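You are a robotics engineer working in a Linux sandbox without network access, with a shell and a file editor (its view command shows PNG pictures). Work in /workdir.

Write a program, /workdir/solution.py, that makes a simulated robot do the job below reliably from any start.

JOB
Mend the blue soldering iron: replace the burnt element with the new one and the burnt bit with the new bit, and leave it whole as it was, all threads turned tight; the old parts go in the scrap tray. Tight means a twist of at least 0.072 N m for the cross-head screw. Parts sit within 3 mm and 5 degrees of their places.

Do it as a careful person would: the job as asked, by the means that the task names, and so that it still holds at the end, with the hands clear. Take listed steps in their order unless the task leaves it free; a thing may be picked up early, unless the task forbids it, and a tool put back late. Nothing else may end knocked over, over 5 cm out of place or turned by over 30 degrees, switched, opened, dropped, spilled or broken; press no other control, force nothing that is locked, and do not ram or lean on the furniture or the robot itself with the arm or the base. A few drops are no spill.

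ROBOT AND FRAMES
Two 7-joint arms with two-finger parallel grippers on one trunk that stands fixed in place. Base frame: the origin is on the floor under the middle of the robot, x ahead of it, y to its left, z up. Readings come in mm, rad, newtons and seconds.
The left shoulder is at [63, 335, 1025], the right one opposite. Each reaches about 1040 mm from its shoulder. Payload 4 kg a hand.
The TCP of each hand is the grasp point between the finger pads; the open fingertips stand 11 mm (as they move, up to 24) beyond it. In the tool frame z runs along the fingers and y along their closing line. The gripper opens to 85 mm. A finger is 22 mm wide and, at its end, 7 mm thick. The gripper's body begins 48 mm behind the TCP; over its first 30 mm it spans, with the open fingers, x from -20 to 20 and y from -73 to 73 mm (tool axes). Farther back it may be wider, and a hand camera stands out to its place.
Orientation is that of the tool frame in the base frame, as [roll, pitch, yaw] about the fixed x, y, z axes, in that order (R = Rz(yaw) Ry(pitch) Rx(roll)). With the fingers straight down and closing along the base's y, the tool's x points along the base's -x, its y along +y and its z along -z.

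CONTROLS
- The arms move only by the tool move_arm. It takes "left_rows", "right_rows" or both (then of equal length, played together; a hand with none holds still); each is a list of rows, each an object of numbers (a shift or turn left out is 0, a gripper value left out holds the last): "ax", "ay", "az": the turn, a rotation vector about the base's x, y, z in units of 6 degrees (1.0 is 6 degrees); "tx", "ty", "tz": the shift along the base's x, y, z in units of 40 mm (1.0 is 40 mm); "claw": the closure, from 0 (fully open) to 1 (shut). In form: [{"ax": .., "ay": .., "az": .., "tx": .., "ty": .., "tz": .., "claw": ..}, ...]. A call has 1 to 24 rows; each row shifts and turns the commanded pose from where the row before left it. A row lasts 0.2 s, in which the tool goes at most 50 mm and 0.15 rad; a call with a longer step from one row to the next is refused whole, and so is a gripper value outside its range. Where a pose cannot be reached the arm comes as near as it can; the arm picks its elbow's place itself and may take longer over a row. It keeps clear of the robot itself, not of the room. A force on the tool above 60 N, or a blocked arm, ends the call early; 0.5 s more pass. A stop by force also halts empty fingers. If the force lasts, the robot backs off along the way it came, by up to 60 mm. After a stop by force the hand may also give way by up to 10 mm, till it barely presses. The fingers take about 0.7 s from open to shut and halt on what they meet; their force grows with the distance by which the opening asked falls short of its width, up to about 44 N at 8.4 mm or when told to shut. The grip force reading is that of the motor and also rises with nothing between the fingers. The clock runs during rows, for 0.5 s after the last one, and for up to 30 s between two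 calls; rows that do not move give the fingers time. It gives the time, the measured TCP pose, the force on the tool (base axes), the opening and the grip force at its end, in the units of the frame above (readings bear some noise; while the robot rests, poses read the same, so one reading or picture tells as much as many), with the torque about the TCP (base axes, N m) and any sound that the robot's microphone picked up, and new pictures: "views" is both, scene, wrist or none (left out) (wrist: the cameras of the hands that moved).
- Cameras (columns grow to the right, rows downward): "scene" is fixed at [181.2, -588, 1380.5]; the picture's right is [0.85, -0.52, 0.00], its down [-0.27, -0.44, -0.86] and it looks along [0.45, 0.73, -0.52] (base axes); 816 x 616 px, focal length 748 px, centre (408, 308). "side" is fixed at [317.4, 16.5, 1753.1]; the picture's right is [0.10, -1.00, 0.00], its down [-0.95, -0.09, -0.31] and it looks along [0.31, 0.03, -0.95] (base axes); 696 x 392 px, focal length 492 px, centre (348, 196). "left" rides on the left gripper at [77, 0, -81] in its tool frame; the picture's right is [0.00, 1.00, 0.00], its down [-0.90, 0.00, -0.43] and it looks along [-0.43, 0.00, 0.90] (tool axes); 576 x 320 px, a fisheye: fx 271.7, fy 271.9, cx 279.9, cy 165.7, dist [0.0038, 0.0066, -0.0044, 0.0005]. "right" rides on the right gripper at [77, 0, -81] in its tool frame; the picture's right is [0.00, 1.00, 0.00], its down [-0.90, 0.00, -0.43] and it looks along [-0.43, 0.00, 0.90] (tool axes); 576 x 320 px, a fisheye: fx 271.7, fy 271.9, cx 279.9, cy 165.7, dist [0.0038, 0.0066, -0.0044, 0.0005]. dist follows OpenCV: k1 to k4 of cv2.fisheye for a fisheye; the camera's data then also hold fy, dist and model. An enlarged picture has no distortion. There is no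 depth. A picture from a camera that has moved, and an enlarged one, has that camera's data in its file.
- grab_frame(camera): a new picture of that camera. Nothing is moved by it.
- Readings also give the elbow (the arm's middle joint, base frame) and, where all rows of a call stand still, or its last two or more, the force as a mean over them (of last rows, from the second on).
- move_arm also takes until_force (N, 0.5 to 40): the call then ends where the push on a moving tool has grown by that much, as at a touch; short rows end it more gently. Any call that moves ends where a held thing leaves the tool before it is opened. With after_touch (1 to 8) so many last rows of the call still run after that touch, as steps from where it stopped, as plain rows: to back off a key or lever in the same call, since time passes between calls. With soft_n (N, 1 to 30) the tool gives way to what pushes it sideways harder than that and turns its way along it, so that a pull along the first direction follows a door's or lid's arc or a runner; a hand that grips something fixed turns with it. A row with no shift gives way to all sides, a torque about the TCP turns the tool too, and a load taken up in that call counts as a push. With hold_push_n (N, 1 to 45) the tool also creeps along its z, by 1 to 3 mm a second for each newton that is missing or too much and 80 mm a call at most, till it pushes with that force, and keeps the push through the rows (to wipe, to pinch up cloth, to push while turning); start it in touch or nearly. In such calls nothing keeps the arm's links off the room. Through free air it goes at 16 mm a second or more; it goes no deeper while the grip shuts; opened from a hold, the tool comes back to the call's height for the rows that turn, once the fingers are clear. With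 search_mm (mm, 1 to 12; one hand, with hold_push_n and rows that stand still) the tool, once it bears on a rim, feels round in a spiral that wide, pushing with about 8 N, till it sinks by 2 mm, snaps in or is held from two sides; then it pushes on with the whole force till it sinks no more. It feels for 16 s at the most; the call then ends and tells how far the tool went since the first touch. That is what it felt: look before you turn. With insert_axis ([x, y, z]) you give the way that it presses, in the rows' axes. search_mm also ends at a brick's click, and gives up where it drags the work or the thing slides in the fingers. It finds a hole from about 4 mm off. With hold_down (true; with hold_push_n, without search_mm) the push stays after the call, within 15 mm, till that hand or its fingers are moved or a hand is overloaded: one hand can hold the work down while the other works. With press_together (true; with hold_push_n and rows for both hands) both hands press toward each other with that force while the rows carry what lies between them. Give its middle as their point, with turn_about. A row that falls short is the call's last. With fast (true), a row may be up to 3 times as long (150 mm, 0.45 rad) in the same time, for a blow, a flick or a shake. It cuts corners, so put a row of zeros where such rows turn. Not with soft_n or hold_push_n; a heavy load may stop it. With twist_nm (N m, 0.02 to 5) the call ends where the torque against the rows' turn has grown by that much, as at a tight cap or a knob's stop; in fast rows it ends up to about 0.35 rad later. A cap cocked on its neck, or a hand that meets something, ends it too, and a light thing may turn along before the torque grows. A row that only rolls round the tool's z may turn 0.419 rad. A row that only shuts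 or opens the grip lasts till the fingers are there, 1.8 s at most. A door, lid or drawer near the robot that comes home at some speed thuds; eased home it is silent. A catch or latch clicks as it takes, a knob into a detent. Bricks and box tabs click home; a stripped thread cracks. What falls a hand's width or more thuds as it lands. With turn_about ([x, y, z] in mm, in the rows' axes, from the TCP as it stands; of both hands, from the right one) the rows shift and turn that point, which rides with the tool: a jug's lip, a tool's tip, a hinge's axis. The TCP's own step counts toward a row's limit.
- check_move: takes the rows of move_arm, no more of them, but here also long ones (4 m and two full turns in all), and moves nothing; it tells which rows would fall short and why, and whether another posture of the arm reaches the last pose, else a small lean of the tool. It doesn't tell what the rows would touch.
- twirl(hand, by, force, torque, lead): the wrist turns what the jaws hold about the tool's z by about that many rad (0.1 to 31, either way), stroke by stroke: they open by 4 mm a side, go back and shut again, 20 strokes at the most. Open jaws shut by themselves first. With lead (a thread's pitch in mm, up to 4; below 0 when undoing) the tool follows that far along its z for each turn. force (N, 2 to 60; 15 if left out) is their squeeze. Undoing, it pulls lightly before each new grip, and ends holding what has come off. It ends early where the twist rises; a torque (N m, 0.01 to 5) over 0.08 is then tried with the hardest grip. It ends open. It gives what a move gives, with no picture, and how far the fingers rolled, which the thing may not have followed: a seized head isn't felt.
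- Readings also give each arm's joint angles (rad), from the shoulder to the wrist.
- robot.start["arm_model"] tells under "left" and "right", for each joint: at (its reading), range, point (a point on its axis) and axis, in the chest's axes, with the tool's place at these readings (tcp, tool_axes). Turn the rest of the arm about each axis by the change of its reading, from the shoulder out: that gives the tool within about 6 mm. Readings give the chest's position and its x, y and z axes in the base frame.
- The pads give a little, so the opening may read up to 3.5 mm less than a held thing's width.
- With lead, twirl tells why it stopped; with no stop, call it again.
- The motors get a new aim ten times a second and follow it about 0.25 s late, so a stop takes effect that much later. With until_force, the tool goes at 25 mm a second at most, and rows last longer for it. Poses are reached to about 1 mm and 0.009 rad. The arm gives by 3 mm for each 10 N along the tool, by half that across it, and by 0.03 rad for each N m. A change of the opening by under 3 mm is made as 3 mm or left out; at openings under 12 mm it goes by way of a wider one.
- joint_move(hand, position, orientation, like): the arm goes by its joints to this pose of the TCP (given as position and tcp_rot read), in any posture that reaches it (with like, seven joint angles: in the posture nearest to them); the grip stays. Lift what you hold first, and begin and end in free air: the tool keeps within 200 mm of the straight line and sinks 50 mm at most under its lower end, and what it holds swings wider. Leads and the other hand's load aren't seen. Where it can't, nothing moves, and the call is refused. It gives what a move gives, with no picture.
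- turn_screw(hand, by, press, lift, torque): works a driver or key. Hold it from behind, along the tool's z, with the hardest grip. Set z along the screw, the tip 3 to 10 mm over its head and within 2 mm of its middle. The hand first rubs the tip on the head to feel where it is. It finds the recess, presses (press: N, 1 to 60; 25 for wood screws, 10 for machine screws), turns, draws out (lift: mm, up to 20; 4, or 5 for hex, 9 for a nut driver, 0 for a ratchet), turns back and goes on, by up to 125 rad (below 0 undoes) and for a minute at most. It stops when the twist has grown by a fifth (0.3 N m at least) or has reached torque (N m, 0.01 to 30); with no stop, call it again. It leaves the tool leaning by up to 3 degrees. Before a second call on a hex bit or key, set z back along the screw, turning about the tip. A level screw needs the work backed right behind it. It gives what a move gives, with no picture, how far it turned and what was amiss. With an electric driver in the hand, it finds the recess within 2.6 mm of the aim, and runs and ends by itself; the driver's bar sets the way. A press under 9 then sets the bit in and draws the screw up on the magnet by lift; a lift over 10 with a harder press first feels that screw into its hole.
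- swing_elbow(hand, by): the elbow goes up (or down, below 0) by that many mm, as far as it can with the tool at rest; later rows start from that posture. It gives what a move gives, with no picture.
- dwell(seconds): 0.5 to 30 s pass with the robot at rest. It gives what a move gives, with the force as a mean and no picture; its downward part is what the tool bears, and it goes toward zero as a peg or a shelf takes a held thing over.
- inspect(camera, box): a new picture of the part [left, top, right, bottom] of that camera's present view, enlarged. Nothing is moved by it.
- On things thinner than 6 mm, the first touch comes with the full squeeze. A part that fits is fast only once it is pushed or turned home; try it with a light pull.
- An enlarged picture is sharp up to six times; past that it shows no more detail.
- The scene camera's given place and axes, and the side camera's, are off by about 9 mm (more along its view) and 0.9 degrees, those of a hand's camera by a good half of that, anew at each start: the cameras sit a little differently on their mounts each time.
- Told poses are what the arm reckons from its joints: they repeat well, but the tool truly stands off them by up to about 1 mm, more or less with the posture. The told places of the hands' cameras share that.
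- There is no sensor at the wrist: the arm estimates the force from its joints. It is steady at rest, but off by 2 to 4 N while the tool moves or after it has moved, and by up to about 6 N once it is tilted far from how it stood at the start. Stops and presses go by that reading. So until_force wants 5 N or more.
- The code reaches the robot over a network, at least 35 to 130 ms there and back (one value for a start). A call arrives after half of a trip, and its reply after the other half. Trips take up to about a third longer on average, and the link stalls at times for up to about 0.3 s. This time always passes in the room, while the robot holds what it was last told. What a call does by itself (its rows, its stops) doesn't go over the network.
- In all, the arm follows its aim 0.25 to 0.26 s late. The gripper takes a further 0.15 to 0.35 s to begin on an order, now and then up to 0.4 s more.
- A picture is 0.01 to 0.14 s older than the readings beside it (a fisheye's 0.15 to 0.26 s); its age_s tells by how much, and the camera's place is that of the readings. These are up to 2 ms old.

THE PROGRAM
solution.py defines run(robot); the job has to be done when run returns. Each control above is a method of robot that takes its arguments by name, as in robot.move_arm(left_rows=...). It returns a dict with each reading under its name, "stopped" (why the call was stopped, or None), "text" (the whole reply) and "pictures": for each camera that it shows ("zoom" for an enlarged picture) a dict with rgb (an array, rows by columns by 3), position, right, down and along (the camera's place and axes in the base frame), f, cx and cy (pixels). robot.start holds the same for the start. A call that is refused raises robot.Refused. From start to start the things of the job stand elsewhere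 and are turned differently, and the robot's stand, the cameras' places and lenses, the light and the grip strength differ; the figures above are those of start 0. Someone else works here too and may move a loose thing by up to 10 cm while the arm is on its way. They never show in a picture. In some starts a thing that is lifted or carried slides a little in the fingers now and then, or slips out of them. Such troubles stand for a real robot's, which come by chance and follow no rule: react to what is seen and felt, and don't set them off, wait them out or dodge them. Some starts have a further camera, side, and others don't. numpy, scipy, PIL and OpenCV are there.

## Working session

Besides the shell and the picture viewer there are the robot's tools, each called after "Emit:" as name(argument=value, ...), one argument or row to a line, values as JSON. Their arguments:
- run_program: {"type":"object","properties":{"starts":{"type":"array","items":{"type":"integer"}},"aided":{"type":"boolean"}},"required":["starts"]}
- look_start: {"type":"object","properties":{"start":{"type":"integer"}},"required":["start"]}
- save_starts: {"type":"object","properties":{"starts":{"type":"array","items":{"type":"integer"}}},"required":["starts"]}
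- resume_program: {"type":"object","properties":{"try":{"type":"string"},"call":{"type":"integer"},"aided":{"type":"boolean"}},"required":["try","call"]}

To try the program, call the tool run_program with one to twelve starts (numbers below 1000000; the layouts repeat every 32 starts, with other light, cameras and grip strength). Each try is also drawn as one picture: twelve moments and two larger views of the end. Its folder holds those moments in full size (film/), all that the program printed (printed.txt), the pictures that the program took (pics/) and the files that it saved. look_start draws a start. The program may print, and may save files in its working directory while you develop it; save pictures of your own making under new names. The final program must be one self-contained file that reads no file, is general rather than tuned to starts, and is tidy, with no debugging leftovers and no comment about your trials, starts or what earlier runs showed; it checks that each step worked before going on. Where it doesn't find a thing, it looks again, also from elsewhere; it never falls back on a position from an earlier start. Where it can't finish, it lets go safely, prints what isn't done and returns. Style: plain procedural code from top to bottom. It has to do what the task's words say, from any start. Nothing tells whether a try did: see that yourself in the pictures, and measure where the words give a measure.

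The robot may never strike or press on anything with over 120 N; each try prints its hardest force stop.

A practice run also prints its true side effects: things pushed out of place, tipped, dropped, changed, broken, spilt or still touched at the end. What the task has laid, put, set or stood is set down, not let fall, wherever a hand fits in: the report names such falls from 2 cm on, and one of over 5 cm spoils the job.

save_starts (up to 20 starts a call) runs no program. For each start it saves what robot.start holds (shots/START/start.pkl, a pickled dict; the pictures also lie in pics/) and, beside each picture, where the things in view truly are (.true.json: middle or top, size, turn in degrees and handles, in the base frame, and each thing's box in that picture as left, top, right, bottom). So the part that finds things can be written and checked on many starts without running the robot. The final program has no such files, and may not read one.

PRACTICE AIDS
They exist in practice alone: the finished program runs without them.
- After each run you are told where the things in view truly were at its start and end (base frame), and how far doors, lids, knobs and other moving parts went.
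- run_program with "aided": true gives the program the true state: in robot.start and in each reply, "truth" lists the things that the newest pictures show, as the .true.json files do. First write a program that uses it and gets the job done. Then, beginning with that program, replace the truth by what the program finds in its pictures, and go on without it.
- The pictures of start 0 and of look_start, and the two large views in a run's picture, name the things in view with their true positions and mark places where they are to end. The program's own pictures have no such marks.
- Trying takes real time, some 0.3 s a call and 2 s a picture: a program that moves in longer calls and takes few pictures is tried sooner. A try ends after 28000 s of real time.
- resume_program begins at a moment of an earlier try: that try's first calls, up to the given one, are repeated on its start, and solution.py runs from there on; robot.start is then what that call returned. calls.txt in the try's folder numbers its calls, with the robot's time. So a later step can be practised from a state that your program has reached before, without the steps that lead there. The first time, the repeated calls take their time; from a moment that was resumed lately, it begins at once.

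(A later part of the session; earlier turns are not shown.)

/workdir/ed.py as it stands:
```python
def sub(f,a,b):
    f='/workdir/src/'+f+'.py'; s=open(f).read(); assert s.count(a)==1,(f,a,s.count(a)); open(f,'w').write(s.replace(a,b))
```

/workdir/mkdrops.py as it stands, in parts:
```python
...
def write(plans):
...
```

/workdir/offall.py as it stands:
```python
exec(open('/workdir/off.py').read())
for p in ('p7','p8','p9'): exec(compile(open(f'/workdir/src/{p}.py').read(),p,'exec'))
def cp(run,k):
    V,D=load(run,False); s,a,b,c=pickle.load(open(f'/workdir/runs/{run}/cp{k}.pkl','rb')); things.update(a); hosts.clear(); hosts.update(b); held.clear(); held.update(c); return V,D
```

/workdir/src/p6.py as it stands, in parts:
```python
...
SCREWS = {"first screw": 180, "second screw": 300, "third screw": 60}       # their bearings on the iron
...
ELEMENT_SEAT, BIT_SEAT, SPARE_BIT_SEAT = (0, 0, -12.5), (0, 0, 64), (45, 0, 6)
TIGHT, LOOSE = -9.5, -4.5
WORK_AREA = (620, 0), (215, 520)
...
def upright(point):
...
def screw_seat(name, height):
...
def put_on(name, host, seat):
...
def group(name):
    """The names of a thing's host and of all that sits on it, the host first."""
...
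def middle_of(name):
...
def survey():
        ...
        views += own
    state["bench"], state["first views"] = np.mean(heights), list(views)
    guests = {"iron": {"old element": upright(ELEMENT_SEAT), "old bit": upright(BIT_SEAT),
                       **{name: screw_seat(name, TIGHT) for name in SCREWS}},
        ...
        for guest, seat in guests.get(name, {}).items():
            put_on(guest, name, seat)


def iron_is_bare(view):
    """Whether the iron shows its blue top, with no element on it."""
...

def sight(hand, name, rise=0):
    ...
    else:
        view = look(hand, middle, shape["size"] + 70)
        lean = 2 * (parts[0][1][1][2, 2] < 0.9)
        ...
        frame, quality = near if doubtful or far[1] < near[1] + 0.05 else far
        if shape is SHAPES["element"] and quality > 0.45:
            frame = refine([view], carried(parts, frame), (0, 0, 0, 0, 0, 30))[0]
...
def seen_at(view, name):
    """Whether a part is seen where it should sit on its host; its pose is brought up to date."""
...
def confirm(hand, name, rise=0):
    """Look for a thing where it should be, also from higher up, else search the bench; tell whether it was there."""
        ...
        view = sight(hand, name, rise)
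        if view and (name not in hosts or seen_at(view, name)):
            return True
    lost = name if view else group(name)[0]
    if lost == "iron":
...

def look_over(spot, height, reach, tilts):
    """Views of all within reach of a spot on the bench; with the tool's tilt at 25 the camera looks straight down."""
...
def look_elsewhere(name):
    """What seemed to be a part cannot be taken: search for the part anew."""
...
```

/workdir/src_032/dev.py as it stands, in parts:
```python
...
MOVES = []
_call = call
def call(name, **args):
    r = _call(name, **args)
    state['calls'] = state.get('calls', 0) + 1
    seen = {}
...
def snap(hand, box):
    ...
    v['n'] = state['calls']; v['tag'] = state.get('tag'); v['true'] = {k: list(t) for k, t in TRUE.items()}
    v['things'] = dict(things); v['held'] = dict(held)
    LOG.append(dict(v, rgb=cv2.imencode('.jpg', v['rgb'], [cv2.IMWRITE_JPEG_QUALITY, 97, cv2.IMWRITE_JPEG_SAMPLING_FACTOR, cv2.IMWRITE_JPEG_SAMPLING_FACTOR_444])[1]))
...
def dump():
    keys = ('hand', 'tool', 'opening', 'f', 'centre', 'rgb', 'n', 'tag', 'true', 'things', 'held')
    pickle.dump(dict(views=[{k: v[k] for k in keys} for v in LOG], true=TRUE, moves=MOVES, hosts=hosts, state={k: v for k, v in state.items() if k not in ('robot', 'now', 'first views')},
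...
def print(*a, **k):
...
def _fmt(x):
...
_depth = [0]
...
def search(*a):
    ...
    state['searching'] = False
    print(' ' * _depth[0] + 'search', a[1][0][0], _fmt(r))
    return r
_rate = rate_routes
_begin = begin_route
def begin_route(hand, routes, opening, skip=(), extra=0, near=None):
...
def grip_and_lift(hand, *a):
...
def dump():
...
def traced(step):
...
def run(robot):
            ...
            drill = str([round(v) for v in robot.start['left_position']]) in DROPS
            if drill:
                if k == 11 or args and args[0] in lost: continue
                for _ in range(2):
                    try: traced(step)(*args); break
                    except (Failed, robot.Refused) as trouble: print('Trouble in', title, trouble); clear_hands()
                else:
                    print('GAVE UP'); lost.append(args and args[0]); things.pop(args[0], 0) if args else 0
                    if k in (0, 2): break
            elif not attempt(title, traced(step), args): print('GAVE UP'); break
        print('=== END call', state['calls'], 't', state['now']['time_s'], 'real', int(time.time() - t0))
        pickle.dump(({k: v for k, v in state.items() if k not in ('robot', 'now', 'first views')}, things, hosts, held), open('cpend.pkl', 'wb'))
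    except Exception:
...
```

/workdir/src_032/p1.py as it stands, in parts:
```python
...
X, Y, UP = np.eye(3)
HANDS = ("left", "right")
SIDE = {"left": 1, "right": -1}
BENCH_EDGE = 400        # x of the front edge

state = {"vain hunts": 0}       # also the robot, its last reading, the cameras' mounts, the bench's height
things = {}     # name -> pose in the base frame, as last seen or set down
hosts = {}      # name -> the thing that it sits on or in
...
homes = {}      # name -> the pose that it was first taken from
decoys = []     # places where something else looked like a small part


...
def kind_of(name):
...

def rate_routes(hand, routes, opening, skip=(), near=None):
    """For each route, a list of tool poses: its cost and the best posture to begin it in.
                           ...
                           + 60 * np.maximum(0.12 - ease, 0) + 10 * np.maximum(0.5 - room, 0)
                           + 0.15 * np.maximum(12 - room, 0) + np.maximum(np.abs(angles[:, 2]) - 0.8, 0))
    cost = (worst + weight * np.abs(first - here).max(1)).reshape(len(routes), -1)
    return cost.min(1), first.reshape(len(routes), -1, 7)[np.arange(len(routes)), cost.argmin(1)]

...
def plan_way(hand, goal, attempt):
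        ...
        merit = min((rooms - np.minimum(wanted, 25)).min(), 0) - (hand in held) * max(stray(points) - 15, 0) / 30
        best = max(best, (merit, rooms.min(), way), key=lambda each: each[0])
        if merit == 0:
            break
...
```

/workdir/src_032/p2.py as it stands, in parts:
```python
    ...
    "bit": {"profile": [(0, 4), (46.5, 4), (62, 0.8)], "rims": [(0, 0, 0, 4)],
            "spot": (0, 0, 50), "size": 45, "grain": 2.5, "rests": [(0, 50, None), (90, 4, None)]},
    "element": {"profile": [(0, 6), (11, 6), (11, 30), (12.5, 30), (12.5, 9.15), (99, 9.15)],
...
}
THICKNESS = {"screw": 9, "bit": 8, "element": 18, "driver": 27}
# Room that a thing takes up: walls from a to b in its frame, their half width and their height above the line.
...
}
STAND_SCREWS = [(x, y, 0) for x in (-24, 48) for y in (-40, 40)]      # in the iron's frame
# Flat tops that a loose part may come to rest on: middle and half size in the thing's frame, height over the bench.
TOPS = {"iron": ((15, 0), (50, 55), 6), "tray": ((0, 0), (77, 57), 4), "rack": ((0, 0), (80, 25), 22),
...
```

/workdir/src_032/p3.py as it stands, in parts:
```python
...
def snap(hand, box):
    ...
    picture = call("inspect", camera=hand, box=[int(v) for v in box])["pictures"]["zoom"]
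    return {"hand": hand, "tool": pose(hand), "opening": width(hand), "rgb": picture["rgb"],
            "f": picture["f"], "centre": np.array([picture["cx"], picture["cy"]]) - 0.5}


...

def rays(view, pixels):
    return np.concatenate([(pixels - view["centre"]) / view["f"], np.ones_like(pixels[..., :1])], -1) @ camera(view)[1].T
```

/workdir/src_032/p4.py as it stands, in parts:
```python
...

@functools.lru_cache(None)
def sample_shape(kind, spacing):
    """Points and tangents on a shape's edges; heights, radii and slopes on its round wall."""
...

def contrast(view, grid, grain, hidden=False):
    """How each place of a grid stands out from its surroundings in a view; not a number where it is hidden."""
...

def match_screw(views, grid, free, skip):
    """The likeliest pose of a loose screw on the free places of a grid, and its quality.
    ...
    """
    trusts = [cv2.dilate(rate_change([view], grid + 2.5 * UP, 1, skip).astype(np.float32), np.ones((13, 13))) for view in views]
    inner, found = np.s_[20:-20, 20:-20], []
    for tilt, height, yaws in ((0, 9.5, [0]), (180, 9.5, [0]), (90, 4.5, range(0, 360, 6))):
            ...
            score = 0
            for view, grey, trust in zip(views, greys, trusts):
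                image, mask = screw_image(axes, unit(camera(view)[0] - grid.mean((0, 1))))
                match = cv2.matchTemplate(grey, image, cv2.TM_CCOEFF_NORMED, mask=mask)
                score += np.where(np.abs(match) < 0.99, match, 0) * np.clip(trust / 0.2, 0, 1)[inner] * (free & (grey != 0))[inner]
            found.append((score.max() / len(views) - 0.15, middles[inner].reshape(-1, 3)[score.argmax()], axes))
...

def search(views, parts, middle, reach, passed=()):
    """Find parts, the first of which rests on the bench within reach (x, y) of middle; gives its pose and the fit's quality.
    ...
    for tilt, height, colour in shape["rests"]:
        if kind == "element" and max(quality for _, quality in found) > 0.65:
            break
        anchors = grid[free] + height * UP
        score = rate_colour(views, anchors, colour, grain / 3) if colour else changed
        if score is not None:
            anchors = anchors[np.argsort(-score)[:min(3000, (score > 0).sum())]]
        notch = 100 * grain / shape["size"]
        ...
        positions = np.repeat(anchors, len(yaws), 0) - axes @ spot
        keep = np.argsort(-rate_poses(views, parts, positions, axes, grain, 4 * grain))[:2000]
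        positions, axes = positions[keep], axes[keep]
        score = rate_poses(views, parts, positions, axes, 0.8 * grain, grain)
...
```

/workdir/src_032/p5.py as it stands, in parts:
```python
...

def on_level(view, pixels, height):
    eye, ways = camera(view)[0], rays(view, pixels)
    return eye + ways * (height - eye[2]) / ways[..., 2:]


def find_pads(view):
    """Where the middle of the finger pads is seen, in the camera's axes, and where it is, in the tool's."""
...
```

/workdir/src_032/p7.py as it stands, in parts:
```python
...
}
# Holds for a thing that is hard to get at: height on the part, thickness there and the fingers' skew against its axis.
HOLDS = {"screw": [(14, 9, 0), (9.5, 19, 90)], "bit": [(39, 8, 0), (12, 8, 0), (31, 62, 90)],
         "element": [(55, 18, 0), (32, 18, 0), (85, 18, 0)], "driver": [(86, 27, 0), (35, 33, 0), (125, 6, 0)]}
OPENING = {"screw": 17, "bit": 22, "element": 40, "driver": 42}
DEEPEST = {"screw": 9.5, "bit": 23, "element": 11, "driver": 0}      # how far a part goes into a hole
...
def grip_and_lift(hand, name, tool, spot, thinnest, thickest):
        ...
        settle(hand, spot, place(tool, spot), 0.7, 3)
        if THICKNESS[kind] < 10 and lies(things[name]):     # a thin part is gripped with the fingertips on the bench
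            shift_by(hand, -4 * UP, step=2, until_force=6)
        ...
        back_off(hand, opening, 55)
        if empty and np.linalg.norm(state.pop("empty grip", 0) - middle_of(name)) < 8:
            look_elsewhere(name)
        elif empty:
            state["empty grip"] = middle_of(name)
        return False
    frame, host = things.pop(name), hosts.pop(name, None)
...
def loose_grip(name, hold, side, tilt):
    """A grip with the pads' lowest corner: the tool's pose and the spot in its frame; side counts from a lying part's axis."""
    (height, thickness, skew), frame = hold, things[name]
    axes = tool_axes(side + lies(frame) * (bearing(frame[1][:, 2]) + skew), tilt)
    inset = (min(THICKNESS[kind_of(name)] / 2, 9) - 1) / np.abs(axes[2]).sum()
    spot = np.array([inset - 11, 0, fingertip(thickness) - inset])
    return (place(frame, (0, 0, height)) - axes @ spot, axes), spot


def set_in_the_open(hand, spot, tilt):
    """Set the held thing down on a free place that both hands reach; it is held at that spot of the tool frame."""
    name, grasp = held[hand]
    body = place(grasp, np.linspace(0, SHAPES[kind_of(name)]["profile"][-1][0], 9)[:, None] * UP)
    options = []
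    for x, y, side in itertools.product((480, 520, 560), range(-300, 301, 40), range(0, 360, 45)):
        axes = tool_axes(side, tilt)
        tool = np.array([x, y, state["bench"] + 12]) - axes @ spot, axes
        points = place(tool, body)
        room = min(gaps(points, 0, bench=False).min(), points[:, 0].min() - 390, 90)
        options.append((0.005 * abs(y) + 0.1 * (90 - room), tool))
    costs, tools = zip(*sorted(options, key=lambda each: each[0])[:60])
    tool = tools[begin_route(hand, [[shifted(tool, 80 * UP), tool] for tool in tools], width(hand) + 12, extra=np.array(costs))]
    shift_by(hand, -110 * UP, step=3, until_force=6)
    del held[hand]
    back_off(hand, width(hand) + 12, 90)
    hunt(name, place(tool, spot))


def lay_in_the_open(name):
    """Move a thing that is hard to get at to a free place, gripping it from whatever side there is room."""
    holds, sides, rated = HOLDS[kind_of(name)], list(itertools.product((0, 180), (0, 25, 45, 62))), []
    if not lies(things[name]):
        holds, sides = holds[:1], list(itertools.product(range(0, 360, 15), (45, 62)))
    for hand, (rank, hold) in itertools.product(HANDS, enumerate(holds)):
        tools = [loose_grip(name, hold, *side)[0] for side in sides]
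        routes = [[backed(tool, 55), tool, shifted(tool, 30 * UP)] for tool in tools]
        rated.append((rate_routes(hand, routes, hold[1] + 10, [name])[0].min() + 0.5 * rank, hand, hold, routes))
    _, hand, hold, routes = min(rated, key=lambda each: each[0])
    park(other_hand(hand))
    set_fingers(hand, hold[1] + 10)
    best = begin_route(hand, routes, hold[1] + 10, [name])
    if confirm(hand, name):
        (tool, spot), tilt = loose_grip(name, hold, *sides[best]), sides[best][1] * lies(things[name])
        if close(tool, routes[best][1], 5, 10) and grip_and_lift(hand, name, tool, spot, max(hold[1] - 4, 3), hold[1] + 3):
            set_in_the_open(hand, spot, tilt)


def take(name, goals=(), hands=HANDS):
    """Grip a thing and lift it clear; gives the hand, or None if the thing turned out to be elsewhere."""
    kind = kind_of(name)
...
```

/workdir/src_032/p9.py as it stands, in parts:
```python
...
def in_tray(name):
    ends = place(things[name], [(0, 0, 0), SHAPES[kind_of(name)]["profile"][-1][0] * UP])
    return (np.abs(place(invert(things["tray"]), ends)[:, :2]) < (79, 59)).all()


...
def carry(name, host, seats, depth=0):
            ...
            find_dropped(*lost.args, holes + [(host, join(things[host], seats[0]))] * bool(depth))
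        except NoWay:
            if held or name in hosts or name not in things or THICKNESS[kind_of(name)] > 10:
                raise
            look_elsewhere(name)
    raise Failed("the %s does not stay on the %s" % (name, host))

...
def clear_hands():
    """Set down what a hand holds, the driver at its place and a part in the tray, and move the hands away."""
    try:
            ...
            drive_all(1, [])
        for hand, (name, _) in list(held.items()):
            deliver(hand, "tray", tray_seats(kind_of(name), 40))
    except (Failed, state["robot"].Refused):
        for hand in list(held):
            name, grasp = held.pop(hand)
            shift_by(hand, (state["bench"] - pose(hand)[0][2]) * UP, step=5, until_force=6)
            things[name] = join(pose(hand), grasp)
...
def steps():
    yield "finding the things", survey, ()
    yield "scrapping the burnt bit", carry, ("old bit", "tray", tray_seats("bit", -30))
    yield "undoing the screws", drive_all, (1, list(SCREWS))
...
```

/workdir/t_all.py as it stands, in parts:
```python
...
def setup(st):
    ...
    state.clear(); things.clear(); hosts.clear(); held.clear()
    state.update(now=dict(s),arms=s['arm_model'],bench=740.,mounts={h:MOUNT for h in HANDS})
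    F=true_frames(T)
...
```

```bash
cd /workdir && cat > e.py <<'EOF'
from ed import sub
import re
def cut(f,a,b,new):
    f='/workdir/src/'+f+'.py'; s=open(f).read(); i=s.index(a); j=s.index(b,i) if b else len(s); open(f,'w').write(s[:i]+new+s[j:])
# ---- p1
sub('p1','''decoys = []     # places where something else looked like a small part
''','''stations = []   # views of the bench as it was at first
''')
sub('p1','''def rate_routes(''','''def over_trunk(hand, angles):
    """How far the elbow or the wrist comes over the trunk, where the arm refuses to go."""
    return np.maximum(415 - np.linalg.norm(chain(hand, angles)[2][:, 3:, :2] - (-300, 0), axis=2).min(1), 0)


def rate_routes(''')
sub('p1','''                           + 0.15 * np.maximum(12 - room, 0) + np.maximum(np.abs(angles[:, 2]) - 0.8, 0))
''','''                           + 0.15 * np.maximum(12 - room, 0) + np.maximum(np.abs(angles[:, 2]) - 0.8, 0)
                           + 0.12 * over_trunk(hand, angles))
''')
sub('p1','''        best = max(best, (merit, rooms.min(), way), key=lambda each: each[0])
''','''        merit -= max(over_trunk(hand, postures).max() - over_trunk(hand, ends).max() - 10, 0) / 20
        best = max(best, (merit, rooms.min(), way), key=lambda each: each[0])
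''')
# ---- p2
sub('p2','''STAND_SCREWS = [(x, y, 0) for x in (-24, 48) for y in (-40, 40)]      # in the iron's frame
''','')
sub('p2','''"rests": [(0, 50, None), (90, 4, None)]},''','''"rests": [(0, 50, None), (90, 4, None), (79, 8, None), (98, 3, None)]},''')
sub('p2','''THICKNESS = {''','''SMALL = ("screw", "bit")
THICKNESS = {''')
# ---- p3
sub('p3','''    return {"hand": hand, "tool": pose(hand), "opening": width(hand), "rgb": picture["rgb"],
            "f": picture["f"], "centre": np.array([picture["cx"], picture["cy"]]) - 0.5}
''','''    return {"hand": hand, "tool": pose(hand), "posture": reading(hand, "joint angles"), "opening": width(hand), "box": box,
            "rgb": picture["rgb"], "f": picture["f"], "centre": np.array([picture["cx"], picture["cy"]]) - 0.5}
''')
sub('p5','''def on_level(view, pixels, height):
    eye, ways = camera(view)[0], rays(view, pixels)
    return eye + ways * (height - eye[2]) / ways[..., 2:]


''','')
cut('p3','def rays(',None,'''def on_level(view, pixels, height):
    """Where the rays through pixels come down to a height."""
    eye, facing = camera(view)
    ways = np.concatenate([(pixels - view["centre"]) / view["f"], np.ones_like(pixels[..., :1])], -1) @ facing.T
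    return eye + ways * (height - eye[2]) / np.minimum(ways[..., 2:], -0.01)
''')
# ---- p4
cut('p4','def contrast(','@functools.lru_cache(None)\ndef screw_surface','''def changes(before, view):
    """Where a view shows something that an earlier one from the same pose did not, the known things aside."""
    pixels = np.dstack(np.meshgrid(*map(np.arange, view["rgb"].shape[1::-1])))
    earlier = project(before, on_level(view, pixels, state["bench"]))
    now, then = np.log(blurred(view, 1) + 10), np.log(sample(blurred(before, 1), earlier) + 10)
    then += np.median(now - then, (0, 1))
    then += cv2.GaussianBlur(np.clip(now - then, -0.15, 0.15), (0, 0), 10)      # shade and glare
    slack = np.ones((5, 5))
    new = np.maximum(now - cv2.dilate(then, slack), cv2.erode(then, slack) - now).max(2) > 0.1
    unmoved = [name for name in TOPS.keys() & things.keys() if close(things[name], state["first places"][name], 6, 4)]
    levels = np.array([on_level(view, pixels[2::4, 2::4], state["bench"] + rise) for rise in np.linspace(2, 16, 24) ** 2])
    off_iron = levels - things["iron"][0]
    known = (gaps(levels, 0, unmoved, bench=False) < 2) | (np.linalg.norm(off_iron[..., :2], axis=-1) < 34) & (off_iron[..., 2] > -20)
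    known = known.any(0) | behind_fingers(view, levels[0]) | (levels[0, ..., 0] < BENCH_EDGE)
    known = cv2.resize(cv2.dilate(known.astype(np.uint8), np.ones((3, 3))), new.shape[::-1])
    return (new & (known == 0) & (earlier > 5).all(2) & (earlier < np.array(new.shape[::-1]) - 6).all(2)).astype(np.uint8)


def rate_change(clue, points):
    """1 for the points that lie where a view, the clue, shows something new, else 0."""
    if not clue:
        return np.ones(points.shape[:-1])
    return sample(cv2.dilate(clue["changes"], np.ones((7, 7)))[..., None], project(clue, points))[..., 0]


''')
sub('p4','''def match_screw(views, grid, free, skip):''','''def match_screw(views, grid, free):''')
sub('p4','''    trusts = [cv2.dilate(rate_change([view], grid + 2.5 * UP, 1, skip).astype(np.float32), np.ones((13, 13))) for view in views]
''','')
sub('p4','''            for view, grey, trust in zip(views, greys, trusts):''','''            for view, grey in zip(views, greys):''')
sub('p4','''match, 0) * np.clip(trust / 0.2, 0, 1)[inner] * (free & (grey != 0))[inner]''','''match, 0) * (free & (grey != 0))[inner]''')
cut('p4','def search(','        if kind == "element" and max(','''def search(views, parts, middle, reach, clue=None):
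    """Find parts, the first of which rests on the bench within reach (x, y) of middle; gives its pose and the fit's quality.

    Other known things of the same shape are passed over. With a clue, the part has to lie where that shows something new.
    """
    kind, shape = parts[0][0], SHAPES[parts[0][0]]
    spot, grain, found = np.array(shape["spot"], float), shape["grain"], [(None, 0)]
    reach = np.add(reach, 20 * (kind == "screw"))
    grid = np.dstack(np.meshgrid(*[np.arange(m - r, m + r, grain) for m, r in zip(middle, reach)], [state["bench"]]))
    for name in TOPS.keys() & things.keys() if kind in THICKNESS else ():
        offset, half, top = TOPS[name]
        grid[(np.abs(place(invert(things[name]), grid)[..., :2] - offset) < half).all(2), 2] += top
    free = (grid[..., 0] > BENCH_EDGE) & (rate_change(clue, grid + 5 * UP) > 0)
    for name, frame in things.items():
        if kind_of(name) == kind and frame is not parts[0][1]:
            free &= np.linalg.norm((grid - place(frame, spot))[..., :2], axis=2) > min(0.6 * shape["size"], 50)
    if kind == "screw":
        return match_screw(views, grid, free)
    for tilt, height, colour in shape["rests"]:
''')
sub('p4','''        score = rate_colour(views, anchors, colour, grain / 3) if colour else changed
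        if score is not None:
''','''        if colour:
            score = rate_colour(views, anchors, colour, grain / 3)
''')
sub('p4','''        keep = np.argsort(-rate_poses(views, parts, positions, axes, grain, 4 * grain))[:2000]
''','''        if clue:
            cover = sum(rate_change(clue, positions + z * axes[:, :, 2]) for z in np.linspace(2, 1.1 * spot[2], 10))
            positions, axes = (each[cover >= max(cover.max(initial=0) - 1, 5)] for each in (positions, axes))
        keep = np.argsort(-rate_poses(views, parts, positions, axes, grain, 4 * grain))[:2000]
''')
# ---- p6
sub('p6','''    state["bench"], state["first views"] = np.mean(heights), list(views)
''','''    state["bench"], stations[:] = np.mean(heights), views
''')
sub('p6','''def iron_is_bare(''','''def record_bench():
    """Take views of the bench and of the iron's stand from closer by; a dropped part is found by what changes in them."""
    state["first places"] = dict(things)
    for hand in HANDS:
        for spot in (500, 400), (730, 400), (730, 170), (500, 170):
            stations.extend(look_over(hand, np.multiply(spot, (1, SIDE[hand])), 240, 250, [25]))
        for side in (75, 150):
            sides = SIDE[hand] * (side + np.array([0, -12, 12, 25]))
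            stations.extend(look_over(hand, things["iron"][0][:2], 230, 250, [55], sides))


def iron_is_bare(''')
cut('p6','''        view = look(hand, middle, shape["size"] + 70)''','''        if shape is SHAPES["element"]''','''        small, lean = parts[0][0] in SMALL, 2 * (parts[0][1][1][2, 2] < 0.9)
        view = look(hand, middle, shape["size"] + (30 if small else 70))
        near = refine_loose([view], parts, (2, 2, 2, lean, lean, 10 if "profile" in shape else 2))
        far = search([view], parts, middle[:2], [7 if small else 110] * 2)
        frame, quality = far if far[1] > near[1] + 0.05 else near
''')
sub('p6','''        if view and (name not in hosts or seen_at(view, name)):
            return True
''','''        if name not in hosts and kind_of(name) in SMALL:
            return True     # it was found from other sides, and the grip will tell
        if view and (name not in hosts or seen_at(view, name)):
            return True
''')
cut('p6','def look_over(',None,'''def look_over(hand, spot, height, reach, tilts, sides=range(100, 280, 20)):
    """Views of all within reach of a spot on the bench; with the tool's tilt at 25 the camera looks straight down."""
    target, views = np.array([*spot, state["bench"]]), []
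    park(other_hand(hand))
    for tilt in tilts:
        routes = [[backed((target, tool_axes(side, tilt)), height + more)] for side in sides for more in (0, 60, 130)]
        eyes = np.array([place(tool, MOUNT[0]) for tool, in routes])
        hidden = np.min([gaps(target + share * (eyes - target), 0) for share in np.linspace(0.15, 0.8, 14)], 0) < 5
        with contextlib.suppress(NoWay):
            begin_route(hand, routes, width(hand), extra=np.arange(len(routes)) % 3 + 4 * hidden)
            if hand not in held and width(hand) < 80:
                set_fingers(hand, 85)
            views.append(look(hand, target, reach))
    return views


def suspects(shape, place_lost):
    """Look again from the stations, the nearest first; gives the middle, the reach and the view of each new patch."""
    def distance(view):
        return np.linalg.norm(on_level(view, view["centre"], state["bench"])[:2] - place_lost[:2]) + camera(view)[0][2]

    for station in sorted(stations, key=distance):
        hand, patches = station["hand"], []
        park(other_hand(hand))
        if not travel(hand, station["posture"]) or move_to(hand, station["tool"], until_force=10):
            continue
        if hand not in held and width(hand) < 80:
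            set_fingers(hand, 85)
        view = snap(hand, station["box"])
        view["changes"] = changes(station, view)
        count, labels = cv2.connectedComponents(cv2.dilate(view["changes"], np.ones((9, 9))))
        for label in range(1, count):
            points = on_level(view, np.argwhere(labels * view["changes"] == label)[:, ::-1], state["bench"] + 5)[:, :2]
            low, high = points.min(0), points.max(0)
            area = len(points) * (np.linalg.norm(camera(view)[0] - (*low, state["bench"])) / view["f"]) ** 2
            if area > shape["size"] ** 2 / 25 and (np.abs(low + high) / 2 < (980, 640)).all():
                patches.append(((low + high) / 2, np.minimum((high - low) / 2 + 4 * shape["grain"], 130), view))
        yield from sorted(patches, key=lambda patch: np.linalg.norm(patch[0] - place_lost[:2]))


def over_tray(points):
    return (np.abs(place(invert(things["tray"]), points)[..., :2]) < (79, 59)).all()


def sightings(name, parts, place_lost):
    """Look closely at all that is new on the bench, last at the scrap, and where the thing was; gives what search gives."""
    kind, shape, passed, last = parts[0][0], SHAPES[parts[0][0]], [], []
    tilts = ((25, 55), (10, 45), (35, 62))[state["vain hunts"] % 3]

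    def examine(middle, reach, clue):
        if any((np.abs(middle - other) + reach < size + 12).all() for other, size in passed):
            return None, 0
        views = look_over(HANDS[bool(middle[1] < 0)], middle, 170 if kind in SMALL else 270, reach.max() + shape["size"], tilts)
        found = search(views, parts, middle, reach, clue if kind in SMALL else None) if views else (None, 0)
        passed.append((middle, reach))
        return found

    for patch in suspects(shape, place_lost):
        if "tray" not in things or not over_tray((*patch[0], 0)):
            yield examine(*patch)
        elif not name.startswith("new"):
            last.append(patch)
    for patch in last + [(place_lost[:2], np.array([110, 110]), None)] * (kind not in SMALL):
        yield examine(*patch)


def hunt(name, place_lost=(*WORK_AREA[0], 0)):
    """Find a thing anywhere on the bench."""
    names, best = [name] if name in hosts else group(name), (None, 0.3 if kind_of(name) in SMALL else 0.42)
    last_known = {each: things.pop(each) for each in names if each in things}
    parts = [(kind_of(each), last_known.get(each, upright(place_lost))) for each in names]
    try:
        for found in sightings(name, parts, place_lost):
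            best = max(best, found, key=lambda each: each[1])
            if best[1] > 0.5:
                break
    finally:
        things.update(last_known)
    state["vain hunts"] += best[1] <= 0.5       # the next one looks from other sides
    if best[0] is None:
        raise Failed("the %s was not found again" % name)
    hosts.pop(name, None)
    things.update(zip(names, [own for _, own in carried(parts, best[0])]))
    for hand in HANDS:
        park(hand)
''')
# ---- p7
cut('p7','# Holds for a thing','OPENING =','''# Holds for a thing that is hard to get at: the height on the part, the gap that the fingers need there,
# their skew against its axis and their roll about it.
HOLDS = {
    "screw": [(14, 9, 0, 0), (9.5, 19, 90, 0)] + [(11, 17, skew, 0) for skew in (-35, 35)],
    "bit": [(39, 8, 0, 0), (12, 8, 0, 0), (31, 62, 90, 0)] + [(z, 22, skew, 0) for z in (39, 12) for skew in (-30, 30)],
    "element": [(z, 18 + skew ** 2 / 60, skew, roll) for skew, roll in ((0, 0), (0, -35), (0, 35), (-30, 0), (30, 0))
                for z in (55, 32, 85)],
    "driver": [(z, gap, 0, roll) for roll in (0, -25, 25) for z, gap in ((86, 27), (35, 33))] + [(125, 6, 0, 0)],
}
''')
sub('p7','''        if THICKNESS[kind] < 10 and lies(things[name]):     # a thin''','''        if kind in SMALL and lies(things[name]):     # a thin''')
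sub('p7','''        if empty and np.linalg.norm(state.pop("empty grip", 0) - middle_of(name)) < 8:
            look_elsewhere(name)
        elif empty:
            state["empty grip"] = middle_of(name)
''','''        if empty or kind in SMALL and name not in hosts:
            hunt(name, middle_of(name))
''')
sub('p7','''    (height, thickness, skew), frame = hold, things[name]
    axes = tool_axes(side + lies(frame) * (bearing(frame[1][:, 2]) + skew), tilt)
    inset = (min(THICKNESS[kind_of(name)] / 2, 9) - 1) / np.abs(axes[2]).sum()
    spot = np.array([inset - 11, 0, fingertip(thickness) - inset])
''','''    (height, gap, skew, roll), frame = hold, things[name]
    axes = tool_axes(side + lies(frame) * (bearing(frame[1][:, 2]) + skew), tilt)
    inset = (min(THICKNESS[kind_of(name)] / 2, 9) - 1) / np.abs(axes[2]).sum()
    spot, axes = np.array([inset - 11, 0, fingertip(gap) - inset]), about(frame[1][:, 2], roll) @ axes
''')
cut('p7','def set_in_the_open(','def take(','''def set_in_the_open(hand, spot, tilt):
    """Set the held thing down on a free place where it can be taken well; it is held at that spot of the tool frame."""
    name, grasp = held[hand]
    kind, options = kind_of(name), []
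    body = place(grasp, np.linspace(0, SHAPES[kind]["profile"][-1][0], 9)[:, None] * UP)
    for x, y, side in itertools.product((480, 520, 560), range(-300, 301, 40), range(0, 360, 45)):
        axes = tool_axes(side, tilt)
        tool = np.array([x, y, state["bench"] + 12]) - axes @ spot, axes
        points = place(tool, body)
        room = min(gaps(points, 0, bench=False).min(), points[:, 0].min() - BENCH_EDGE + 10, 90)
        options.append((0.005 * abs(y) + 0.1 * (90 - room) + state["dice"].uniform(0, 2), tool))
    costs, tools = zip(*sorted(options, key=lambda each: each[0])[:60])
    grips = [grip_pose(shifted(join(tool, grasp), 20 * UP), UP, *GRIPS[kind, "lying"][0]) for tool in tools]
    costs += np.min([rate_routes(each, [[grip] for grip in grips], OPENING[kind] + 20)[0] for each in HANDS], 0).clip(0, 10)
    tool = tools[begin_route(hand, [[shifted(tool, 80 * UP), tool] for tool in tools], width(hand) + 12, extra=costs)]
    shift_by(hand, -110 * UP, step=3, until_force=6)
    del held[hand]
    back_off(hand, width(hand) + 12, 90)
    hunt(name, place(tool, spot))


def lay_in_the_open(name):
    """Move a thing that is hard to get at to a free place, gripping it from whatever side there is room."""
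    holds, sides, rated = HOLDS[kind_of(name)], list(itertools.product((0, 180), (0, 25, 45, 62))), []
    if not lies(things[name]):
        holds, sides = holds[:1], list(itertools.product(range(0, 360, 15), (45, 62)))
    for hand, (rank, hold) in itertools.product(HANDS, enumerate(holds)):
        tools = [loose_grip(name, hold, *side)[0] for side in sides]
        routes = [[backed(tool, 55), tool, shifted(tool, 30 * UP)] for tool in tools]
        cost = rate_routes(hand, routes, hold[1] + 10, [name])[0].min()
        rated.append((cost + 2 * rank / len(holds) + state["dice"].uniform(0, 1.5), hand, hold, routes))
    _, hand, hold, routes = min(rated, key=lambda each: each[0])
    park(other_hand(hand))
    set_fingers(hand, hold[1] + 10)
    best = begin_route(hand, routes, hold[1] + 10, [name])
    if confirm(hand, name):
        (tool, spot), tilt = loose_grip(name, hold, *sides[best]), sides[best][1] * lies(things[name])
        thinnest = max(min(hold[1], THICKNESS[kind_of(name)]) - 4, 3)
        if close(tool, routes[best][1], 5, 10) and grip_and_lift(hand, name, tool, spot, thinnest, hold[1] + 3):
            set_in_the_open(hand, spot, tilt)


''')
sub('p1','''state = {"vain hunts": 0}       # also the robot, its last reading, the cameras' mounts, the bench's height
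''','''state = {"vain hunts": 0, "dice": np.random.default_rng(0)}     # also the robot, its last reading, the bench's height
''')
# ---- p9
sub('p9','''    ends = place(things[name], [(0, 0, 0), SHAPES[kind_of(name)]["profile"][-1][0] * UP])
    return (np.abs(place(invert(things["tray"]), ends)[:, :2]) < (79, 59)).all()
''','''    return over_tray(place(things[name], [(0, 0, 0), SHAPES[kind_of(name)]["profile"][-1][0] * UP]))
''')
sub('p9','''        except NoWay:
            if held or name in hosts or name not in things or THICKNESS[kind_of(name)] > 10:
                raise
            look_elsewhere(name)
''','')
sub('p9','''the driver at its place and a part in the tray,''','''the driver at its place and a part on the bench,''')
sub('p9','''        for hand, (name, _) in list(held.items()):
            deliver(hand, "tray", tray_seats(kind_of(name), 40))
''','''        for hand in list(held):
            set_in_the_open(hand, (0, 0, 20), 0)
''')
sub('p9','''    yield "finding the things", survey, ()
''','''    yield "finding the things", survey, ()
''')
sub('p6','''            put_on(guest, name, seat)
''','''            put_on(guest, name, seat)
    record_bench()
''')
EOF
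python e.py && sed -n '/^def sight(/,/^def look_over/p' src/p6.py && sed -n '/^def search/,$p' src/p4.py && grep -n "rays(\|first views\|decoys\|look_elsewhere" src/*.py off*.py
```

```text
def sight(hand, name, rise=0):
    """Measure where a thing's host stands now; gives the view if it was seen. On the iron it looks so high up."""
    names = group(name)
    parts, shape = parts_of(names), SHAPES[kind_of(names[0])]
    middle = middle_of(names[0])
    if names[0] == "iron":
        view = look(hand, middle + (10 + rise / 2) * UP, 45 + 0.6 * rise)
        frame, quality = refine([view], parts[:1] if iron_is_bare(view) else parts, (2, 2, 2, 0, 0, 0.7))
    else:
        small, lean = parts[0][0] in SMALL, 2 * (parts[0][1][1][2, 2] < 0.9)
        view = look(hand, middle, shape["size"] + (30 if small else 70))
        near = refine_loose([view], parts, (2, 2, 2, lean, lean, 10 if "profile" in shape else 2))
        far = search([view], parts, middle[:2], [7 if small else 110] * 2)
        frame, quality = far if far[1] > near[1] + 0.05 else near
        if shape is SHAPES["element"] and quality > 0.45:
            frame = refine([view], carried(parts, frame), (0, 0, 0, 0, 0, 30))[0]
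        if "edges" in shape and names != ["rack"] and frame[1][:, 0] @ parts[0][1][1][:, 0] < 0:
            frame, quality = refine([view], carried(parts, spun(frame, 180)), (1, 1, 1, 0, 0, 1))
    if quality > 0.45:
        move_group(names, frame)
    return view if quality > 0.45 else None


def seen_at(view, name):
    """Whether a part is seen where it should sit on its host; its pose is brought up to date."""
    frame, quality = refine([view], parts_of([name]), (0.7, 0.7, 1.5, 0.7, 0.7, 2 if kind_of(name) == "element" else 0))
    seen = quality > 0.3 and not (hosts[name] == "iron" and iron_is_bare(view))
    if seen:
        things[name] = frame
    return seen


def confirm(hand, name, rise=0):
    """Look for a thing where it should be, also from higher up, else search the bench; tell whether it was there."""
    for attempt in range(3):
        if attempt:
            shift_by(hand, 30 * UP - 15 * pose(hand)[1][:, 2], step=10, until_force=10)
        view = sight(hand, name, rise)
        if name not in hosts and kind_of(name) in SMALL:
            return True     # it was found from other sides, and the grip will tell
        if view and (name not in hosts or seen_at(view, name)):
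            return True
    lost = name if view else group(name)[0]
    if lost == "iron":
        raise Failed("the iron is not seen")
    hunt(lost, things[lost][0])
    return False


def look_over(hand, spot, height, reach, tilts, sides=range(100, 280, 20)):
def search(views, parts, middle, reach, clue=None):
    """Find parts, the first of which rests on the bench within reach (x, y) of middle; gives its pose and the fit's quality.

    Other known things of the same shape are passed over. With a clue, the part has to lie where that shows something new.
    """
    kind, shape = parts[0][0], SHAPES[parts[0][0]]
    spot, grain, found = np.array(shape["spot"], float), shape["grain"], [(None, 0)]
    reach = np.add(reach, 20 * (kind == "screw"))
    grid = np.dstack(np.meshgrid(*[np.arange(m - r, m + r, grain) for m, r in zip(middle, reach)], [state["bench"]]))
    for name in TOPS.keys() & things.keys() if kind in THICKNESS else ():
        offset, half, top = TOPS[name]
        grid[(np.abs(place(invert(things[name]), grid)[..., :2] - offset) < half).all(2), 2] += top
    free = (grid[..., 0] > BENCH_EDGE) & (rate_change(clue, grid + 5 * UP) > 0)
    for name, frame in things.items():
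        if kind_of(name) == kind and frame is not parts[0][1]:
            free &= np.linalg.norm((grid - place(frame, spot))[..., :2], axis=2) > min(0.6 * shape["size"], 50)
    if kind == "screw":
        return match_screw(views, grid, free)
    for tilt, height, colour in shape["rests"]:
        if kind == "element" and max(quality for _, quality in found) > 0.65:
            break
        anchors = grid[free] + height * UP
        if colour:
            score = rate_colour(views, anchors, colour, grain / 3)
            anchors = anchors[np.argsort(-score)[:min(3000, (score > 0).sum())]]
        notch = 100 * grain / shape["size"]
        yaws = np.arange(0, 360, notch / (np.sin(np.radians(tilt)) or 1)) if colour or tilt else (0, 60)
        axes = np.tile([about(UP, yaw) @ about(Y, tilt) for yaw in yaws], (len(anchors), 1, 1))
        positions = np.repeat(anchors, len(yaws), 0) - axes @ spot
        if clue:
            cover = sum(rate_change(clue, positions + z * axes[:, :, 2]) for z in np.linspace(2, 1.1 * spot[2], 10))
            positions, axes = (each[cover >= max(cover.max(initial=0) - 1, 5)] for each in (positions, axes))
        keep = np.argsort(-rate_poses(views, parts, positions, axes, grain, 4 * grain))[:2000]
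        positions, axes = positions[keep], axes[keep]
        score = rate_poses(views, parts, positions, axes, 0.8 * grain, grain)
        for _ in range(min(6, len(score))):
            guess = positions[score.argmax()], axes[score.argmax()]
            score[np.linalg.norm(positions - guess[0], axis=1) + 30 * np.linalg.norm(axes - guess[1], axis=(1, 2)) < 5 * grain] = -1e9
            near = sorted(views, key=lambda view: np.abs(project(view, place(guess, spot)) - (288, 230)).max())[:3]
            spread = (2, grain / 1.5, 5, notch / 2, 4, 0) if tilt else (grain / 1.5, grain / 1.5, 2, 0, 0, 15 if "profile" in shape else 3)
            found.append(refine_loose(near, carried(parts, guess), spread))
            if "edges" in shape:        # it looks much the same from both ends
                found.append(refine(near, carried(parts, spun(found[-1][0], 180)), (1, 1, 1, 0, 0, 1)))
    return max(found, key=lambda each: each[1])
src/dev.py:35:    pickle.dump(dict(views=[{k: v[k] for k in keys} for v in LOG], true=TRUE, moves=MOVES, hosts=hosts, state={k: v for k, v in state.items() if k not in ('robot', 'now', 'first views')},
src/dev.py:159:            pickle.dump(({k: v for k, v in state.items() if k not in ('robot', 'now', 'first views')}, things, hosts, held), open('cp%d.pkl' % k, 'wb'))
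src/dev.py:173:        pickle.dump(({k: v for k, v in state.items() if k not in ('robot', 'now', 'first views')}, things, hosts, held), open('cpend.pkl', 'wb'))
off.py:8:    state['first views']=[v for v in V if v['tag']=='survey' and v['opening']>80 and v['f']<380]
```

```bash
cd /workdir && cat > e.py <<'EOF'
from ed import sub
def cut(f,a,b,new):
    f='/workdir/src/'+f+'.py'; s=open(f).read(); i=s.index(a); j=s.index(b,i) if b else len(s); open(f,'w').write(s[:i]+new+s[j:])
sub('p4','''    return sample(cv2.dilate(clue["changes"], np.ones((7, 7)))[..., None], project(clue, points))[..., 0]''',
'''    return sample(np.float32(cv2.dilate(clue["changes"], np.ones((7, 7))))[..., None], project(clue, points))[..., 0]''')
sub('p4','''    known = (gaps(levels, 0, unmoved, bench=False) < 2) | (np.linalg.norm(off_iron[..., :2], axis=-1) < 34) & (off_iron[..., 2] > -20)
''','''    known = gaps(levels, 0, unmoved + group("iron"), bench=False) < 2
    known |= (np.linalg.norm(off_iron[..., :2], axis=-1) < 34) & (off_iron[..., 2] > -20)
''')
cut('p6','''def look_over(''','''        with contextlib''','''def look_over(hand, spot, height, reach, tilts, toward=180):
    """Views of all within reach of a spot on the bench, with the wrist toward a bearing, if there is room."""
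    target, views = np.array([*spot, state["bench"]]), []
    asides, rises = np.array(list(itertools.product(range(-165, 180, 15), (0, 60, 130)))).T
    park(other_hand(hand))
    for tilt in tilts:
        routes = [[backed((target, tool_axes(toward + aside, tilt)), height + rise)] for aside, rise in zip(asides, rises)]
        eyes = np.array([place(tool, MOUNT[0]) for tool, in routes])
        hidden = np.min([gaps(target + share * (eyes - target), 0) for share in np.linspace(0.3, 0.8, 11)], 0) < 5
''')
sub('p6','''extra=np.arange(len(routes)) % 3 + 4 * hidden)''','''extra=np.abs(asides) / 25 + rises / 60 + 3 * hidden)''')
sub('p6','''        for side in (75, 150):
            sides = SIDE[hand] * (side + np.array([0, -12, 12, 25]))
            stations.extend(look_over(hand, things["iron"][0][:2], 230, 250, [55], sides))
''','''        for side in (70, 145):
            stations.extend(look_over(hand, things["iron"][0][:2] + 35 * heading(side * SIDE[hand])[:2], 200, 250, [55], side * SIDE[hand]))
''')
cut('p6','''    def examine(''','''    for patch in suspects(''','''    def examine(middle, reach, clue):
        views = next((views for other, size, views in passed if (np.abs(middle - other) + reach < size + 12).all()), None)
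        if not views:
            toward = bearing(camera(clue)[0][:2] - middle - (30, 0)) if clue else 180
            views = look_over(HANDS[bool(middle[1] < 0)], middle, 170 if kind in SMALL else 270, reach.max() + shape["size"], tilts, toward)
            passed.append((middle, reach, views))
        return search(views, parts, middle, reach, clue if kind in SMALL else None) if views else (None, 0)

''')
sub('dev','''keys = ('hand', 'tool', 'opening', 'f', 'centre', 'rgb', 'n', 'tag', 'true', 'things', 'held')''','''keys = ('hand', 'tool', 'opening', 'f', 'centre', 'rgb', 'n', 'tag', 'true', 'things', 'held', 'posture', 'box', 'hosts')''')
sub('dev','''v['things'] = dict(things);''','''v['things'] = dict(things); v['hosts'] = dict(hosts);''')
sub('dev','''moves=MOVES, hosts=hosts,''','''moves=MOVES, hosts=hosts, stations=[v['n'] for v in stations], searches=SEARCHES, revisits=REVISITS,''')
sub('dev','''    print(' ' * _depth[0] + 'search', a[1][0][0], _fmt(r))
    return r
''','''    clue = a[4]['n'] if len(a) > 4 and a[4] else None
    SEARCHES.append(([v['n'] for v in a[0]], a[1], a[2], a[3], clue, r, dict(things), dict(hosts), state.get('tag')))
    print(' ' * _depth[0] + 'search#%d' % (len(SEARCHES) - 1), a[1][0][0], [v['n'] for v in a[0]][:3], np.round(a[2]), np.round(a[3]), clue, _fmt(r))
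    return r
SEARCHES, REVISITS = [], []
_changes = changes
def changes(before, view):
    r = _changes(before, view); REVISITS.append((before['n'], view['n']))
    print(' ' * _depth[0] + 'revisit', before['n'], view['n'], int(r.sum()))
    return r
class TimeUp(Exception): pass
''')
sub('dev','''    r = _call(name, **args)
''','''    if time.time() > state.get('until', 1e18): state['until'] = 1e18; raise TimeUp()
    r = _call(name, **args)
''')
cut('dev','''            if drill:''','''            elif not attempt(''','''            if drill:
                if k == 11 or args and args[0] in lost: continue
                if time.time() - t0 > 3900: break
                state['until'] = time.time() + (1900 if k == 2 else 650)
                try: ok = attempt(title, traced(step), args)
                except TimeUp: ok = False; print('TIME UP'); clear_hands()
                state['until'] = 1e18; dump()
                if not ok:
                    print('GAVE UP'); lost.append(args and args[0])
                    if k in (0, 2, 7) or k in (3, 4, 5, 6) and hosts.get(args[0]) == 'iron': break
''')
EOF
python e.py && sed -i "s/^    state\['first views'\]=.*/    stations[:]=[v for v in V if v['n'] in D.get('stations',())]/" off.py && cat > t_st.py <<'EOF'
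exec(open('/workdir/t_kin.py').read().split("def job(st)")[0])
def look(h,t,r): return (h,pose(h),t)
def set_fingers(h,o): state['now'][h+'_gripper_width']=o
def job(st):
    setup(st); stations.clear(); state['dq']=0; t=time.time()
    for h in HANDS: setq(h,reading(h,'joint angles'))
    record_bench()
    return '%d %s %ds '%(st,things['iron'][0][:2],time.time()-t)+' '.join('%s%d/%d'%(h[0],bearing(-p[1][:,2]),np.linalg.norm(p[0]-t)) for h,p,t in stations)
with Pool(2) as P:
    for r in P.map(job,[int(a) for a in sys.argv[1:]],1): print(r)
EOF
sed -i "s/state.update(now=dict(s),arms=s\['arm_model'\],/state.update(dice=np.random.default_rng(0),now=dict(s),arms=s['arm_model'],/" t_all.py; time python t_st.py 0 1 3 5 17 27; time python t_kin.py 0 1 2 3 5 6 13 17 18 26 27 7
```

```text
0 [625. 120.] 3s l165/240 l179/239 l164/240 l-179/239 l85/200 l100/200 r-165/240 r179/239 r179/239 r-179/240 r-69/200 r-114/200
1 [575. 120.] 3s l165/240 l179/240 l179/300 l180/239 l84/199 l115/200 r-165/240 r179/240 r179/239 r179/240 r-69/199 r-175/200
3 [675.  70.] 3s l164/240 l179/239 l179/240 l179/240 l85/199 l100/200 r-164/239 r-179/240 r179/240 r-179/240 r-85/200 r-115/200
5 [625. -30.] 3s l165/240 l180/239 l180/240 l-180/240 l69/200 l114/200 r-165/240 r179/240 r180/239 r-179/240 r-84/200 r-114/199
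17 [575. -30.] 3s l164/239 l179/240 l179/240 l179/239 l69/199 l100/200 r-165/240 r180/240 r179/240 r-179/240 r-70/199 r-115/199
27 [625. 170.] 3s l165/240 l-179/240 l-179/299 l180/240 l85/199 l115/199 r-165/240 r-179/240 r-179/240 r179/240 r-69/199 r-160/199
failed []
scrapping the burnt bit          stray   2 max  11  z 1048 len  620 dq 1.8 steps 4.4 t 3
taking out the first screw       stray   0 max   0  z  974 len  472 dq 1.8 steps 4.3 t 5
taking out the second screw      stray   0 max   0  z  929 len  242 dq 0.3 steps 1.0 t 3
taking out the third screw       stray   0 max   0  z 1030 len  819 dq 4.1 steps 6.9 t 5
scrapping the burnt element      stray   0 max   2  z  967 len  492 dq 1.6 steps 4.8 t 3
fitting the new element          stray   2 max  22  z  948 len  345 dq 1.3 steps 3.8 t 4
putting in the third screw       stray   0 max   0  z 1000 len  631 dq 2.4 steps 4.1 t 4
putting in the second screw      stray   0 max   0  z  934 len  163 dq 0.3 steps 1.0 t 3
putting in the first screw       stray   3 max  32  z  997 len  513 dq 1.7 steps 3.8 t 4
fitting the new bit              stray   0 max   0  z  943 len  166 dq 0.2 steps 1.0 t 6
ALL [  0.65 977.12 446.3    1.56   3.51   3.87] stray>40: 0.0
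real	0m11.292s
user	0m19.989s
sys	0m0.523s

real	3m53.950s
user	7m30.163s
sys	0m9.544s
```

```bash
cd /workdir && cat > t_lie.py <<'EOF'
exec(open('/workdir/t_kin.py').read().split("def job(st)")[0])
def job(st):
    setup(st); out=[]; dice=np.random.default_rng(st)
    for h in HANDS: setq(h,reading(h,'joint angles'))
    things['old bit']=things['new bit']; hosts.pop('old bit')
    for name,seat in [(n,screw_seat(n,LOOSE)) for n in SCREWS]+[('new bit',upright(BIT_SEAT)),('old element',upright(ELEMENT_SEAT))]:
        k=kind_of(name); keep=things[name]; t,hh,_=SHAPES[k]['rests'][k!='screw']
        R=about(UP,90)@about(Y,t); things[name]=(np.array([480,things['iron'][0][1]+dice.choice([-150,150]),740+hh])-R@SHAPES[k]['spot'],R)
        r=[choose_grip(name,[join(things['iron'],seat)],[h]) for h in HANDS]; out.append('/'.join('%.1f'%min(a[0],99) for a in r)); things[name]=keep
    # driver stations
    held['left']=('driver',invert(upright((0,0,43)))); set_fingers=lambda *a:0; C=[]
    state['name']='driver'; state['dq']=0
    global begin_route
    b=begin_route
    def br(hand,routes,opening,skip=(),extra=0,near=None):
        c,p=rate_routes(hand,routes,opening,skip,near); C.append('%.1f'%c[np.argmin(c+extra)]); return b(hand,routes,opening,skip,extra,near)
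    begin_route=br
    try:
        for n in SCREWS: take_stations(n,1)
    except Failed as e: C.append(str(e))
    begin_route=b
    return st,things['iron'][0][:2],out,C
with Pool(2) as P:
    for r in P.map(job,[int(a) for a in sys.argv[1:]],1): print(r)
EOF
time python t_lie.py 0 1 2 3 5 6 7 17 18 27
```

```text
(0, array([625., 120.]), ['4.4/99.0', '99.0/99.0', '4.8/99.0', '4.3/3.4', '2.8/2.8'], ['0.3', '0.7', '0.7', '0.6', '0.1', '0.2'])
(1, array([575., 120.]), ['5.1/4.2', '99.0/99.0', '4.9/99.0', '4.2/7.6', '2.7/2.2'], ['0.3', '0.7', '0.7', '2.6', '0.1', '0.4'])
(2, array([625.,  20.]), ['4.2/4.5', '99.0/3.3', '5.3/99.0', '4.8/3.8', '26.6/26.2'], ['0.3', '0.7', '0.7', '5.8', '0.0', '2.6'])
(3, array([675.,  70.]), ['99.0/99.0', '99.0/3.2', '5.3/99.0', '4.4/3.5', '2.8/2.7'], ['0.3', '0.7', '0.7', '3.6', '0.0', '1.5'])
(5, array([625., -30.]), ['4.2/4.2', '99.0/3.4', '5.4/99.0', '4.4/3.6', '2.6/2.6'], ['0.3', '0.7', '0.8', '0.3', '0.7', '3.6'])
(6, array([675., 120.]), ['4.7/3.8', '99.0/99.0', '4.8/99.0', '4.4/3.4', '2.6/99.0'], ['0.4', '0.7', '0.6', '1.6', '0.0', '1.0'])
(7, array([625.,  70.]), ['4.2/4.5', '99.0/3.4', '4.8/99.0', '4.2/3.7', '2.7/99.0'], ['0.3', '0.6', '0.7', '2.6', '0.0', '0.5'])
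(17, array([575., -30.]), ['4.5/4.3', '99.0/3.4', '5.4/99.0', '4.7/3.3', '2.8/2.6'], ['0.3', '0.6', '0.7', '0.3', '0.7', '2.8'])
(18, array([575.,  20.]), ['4.6/4.5', '99.0/3.0', '5.3/99.0', '4.3/3.6', '3.2/99.0'], ['0.3', '0.6', '0.7', '0.4', '0.6', '1.8'])
(27, array([625., 170.]), ['4.8/4.0', '56.2/99.0', '5.3/99.0', '4.3/3.5', '9.5/99.0'], ['0.4', '0.7', '0.7', '1.0', '0.1', '0.4'])
real	0m53.015s
user	1m40.678s
sys	0m1.605s
```

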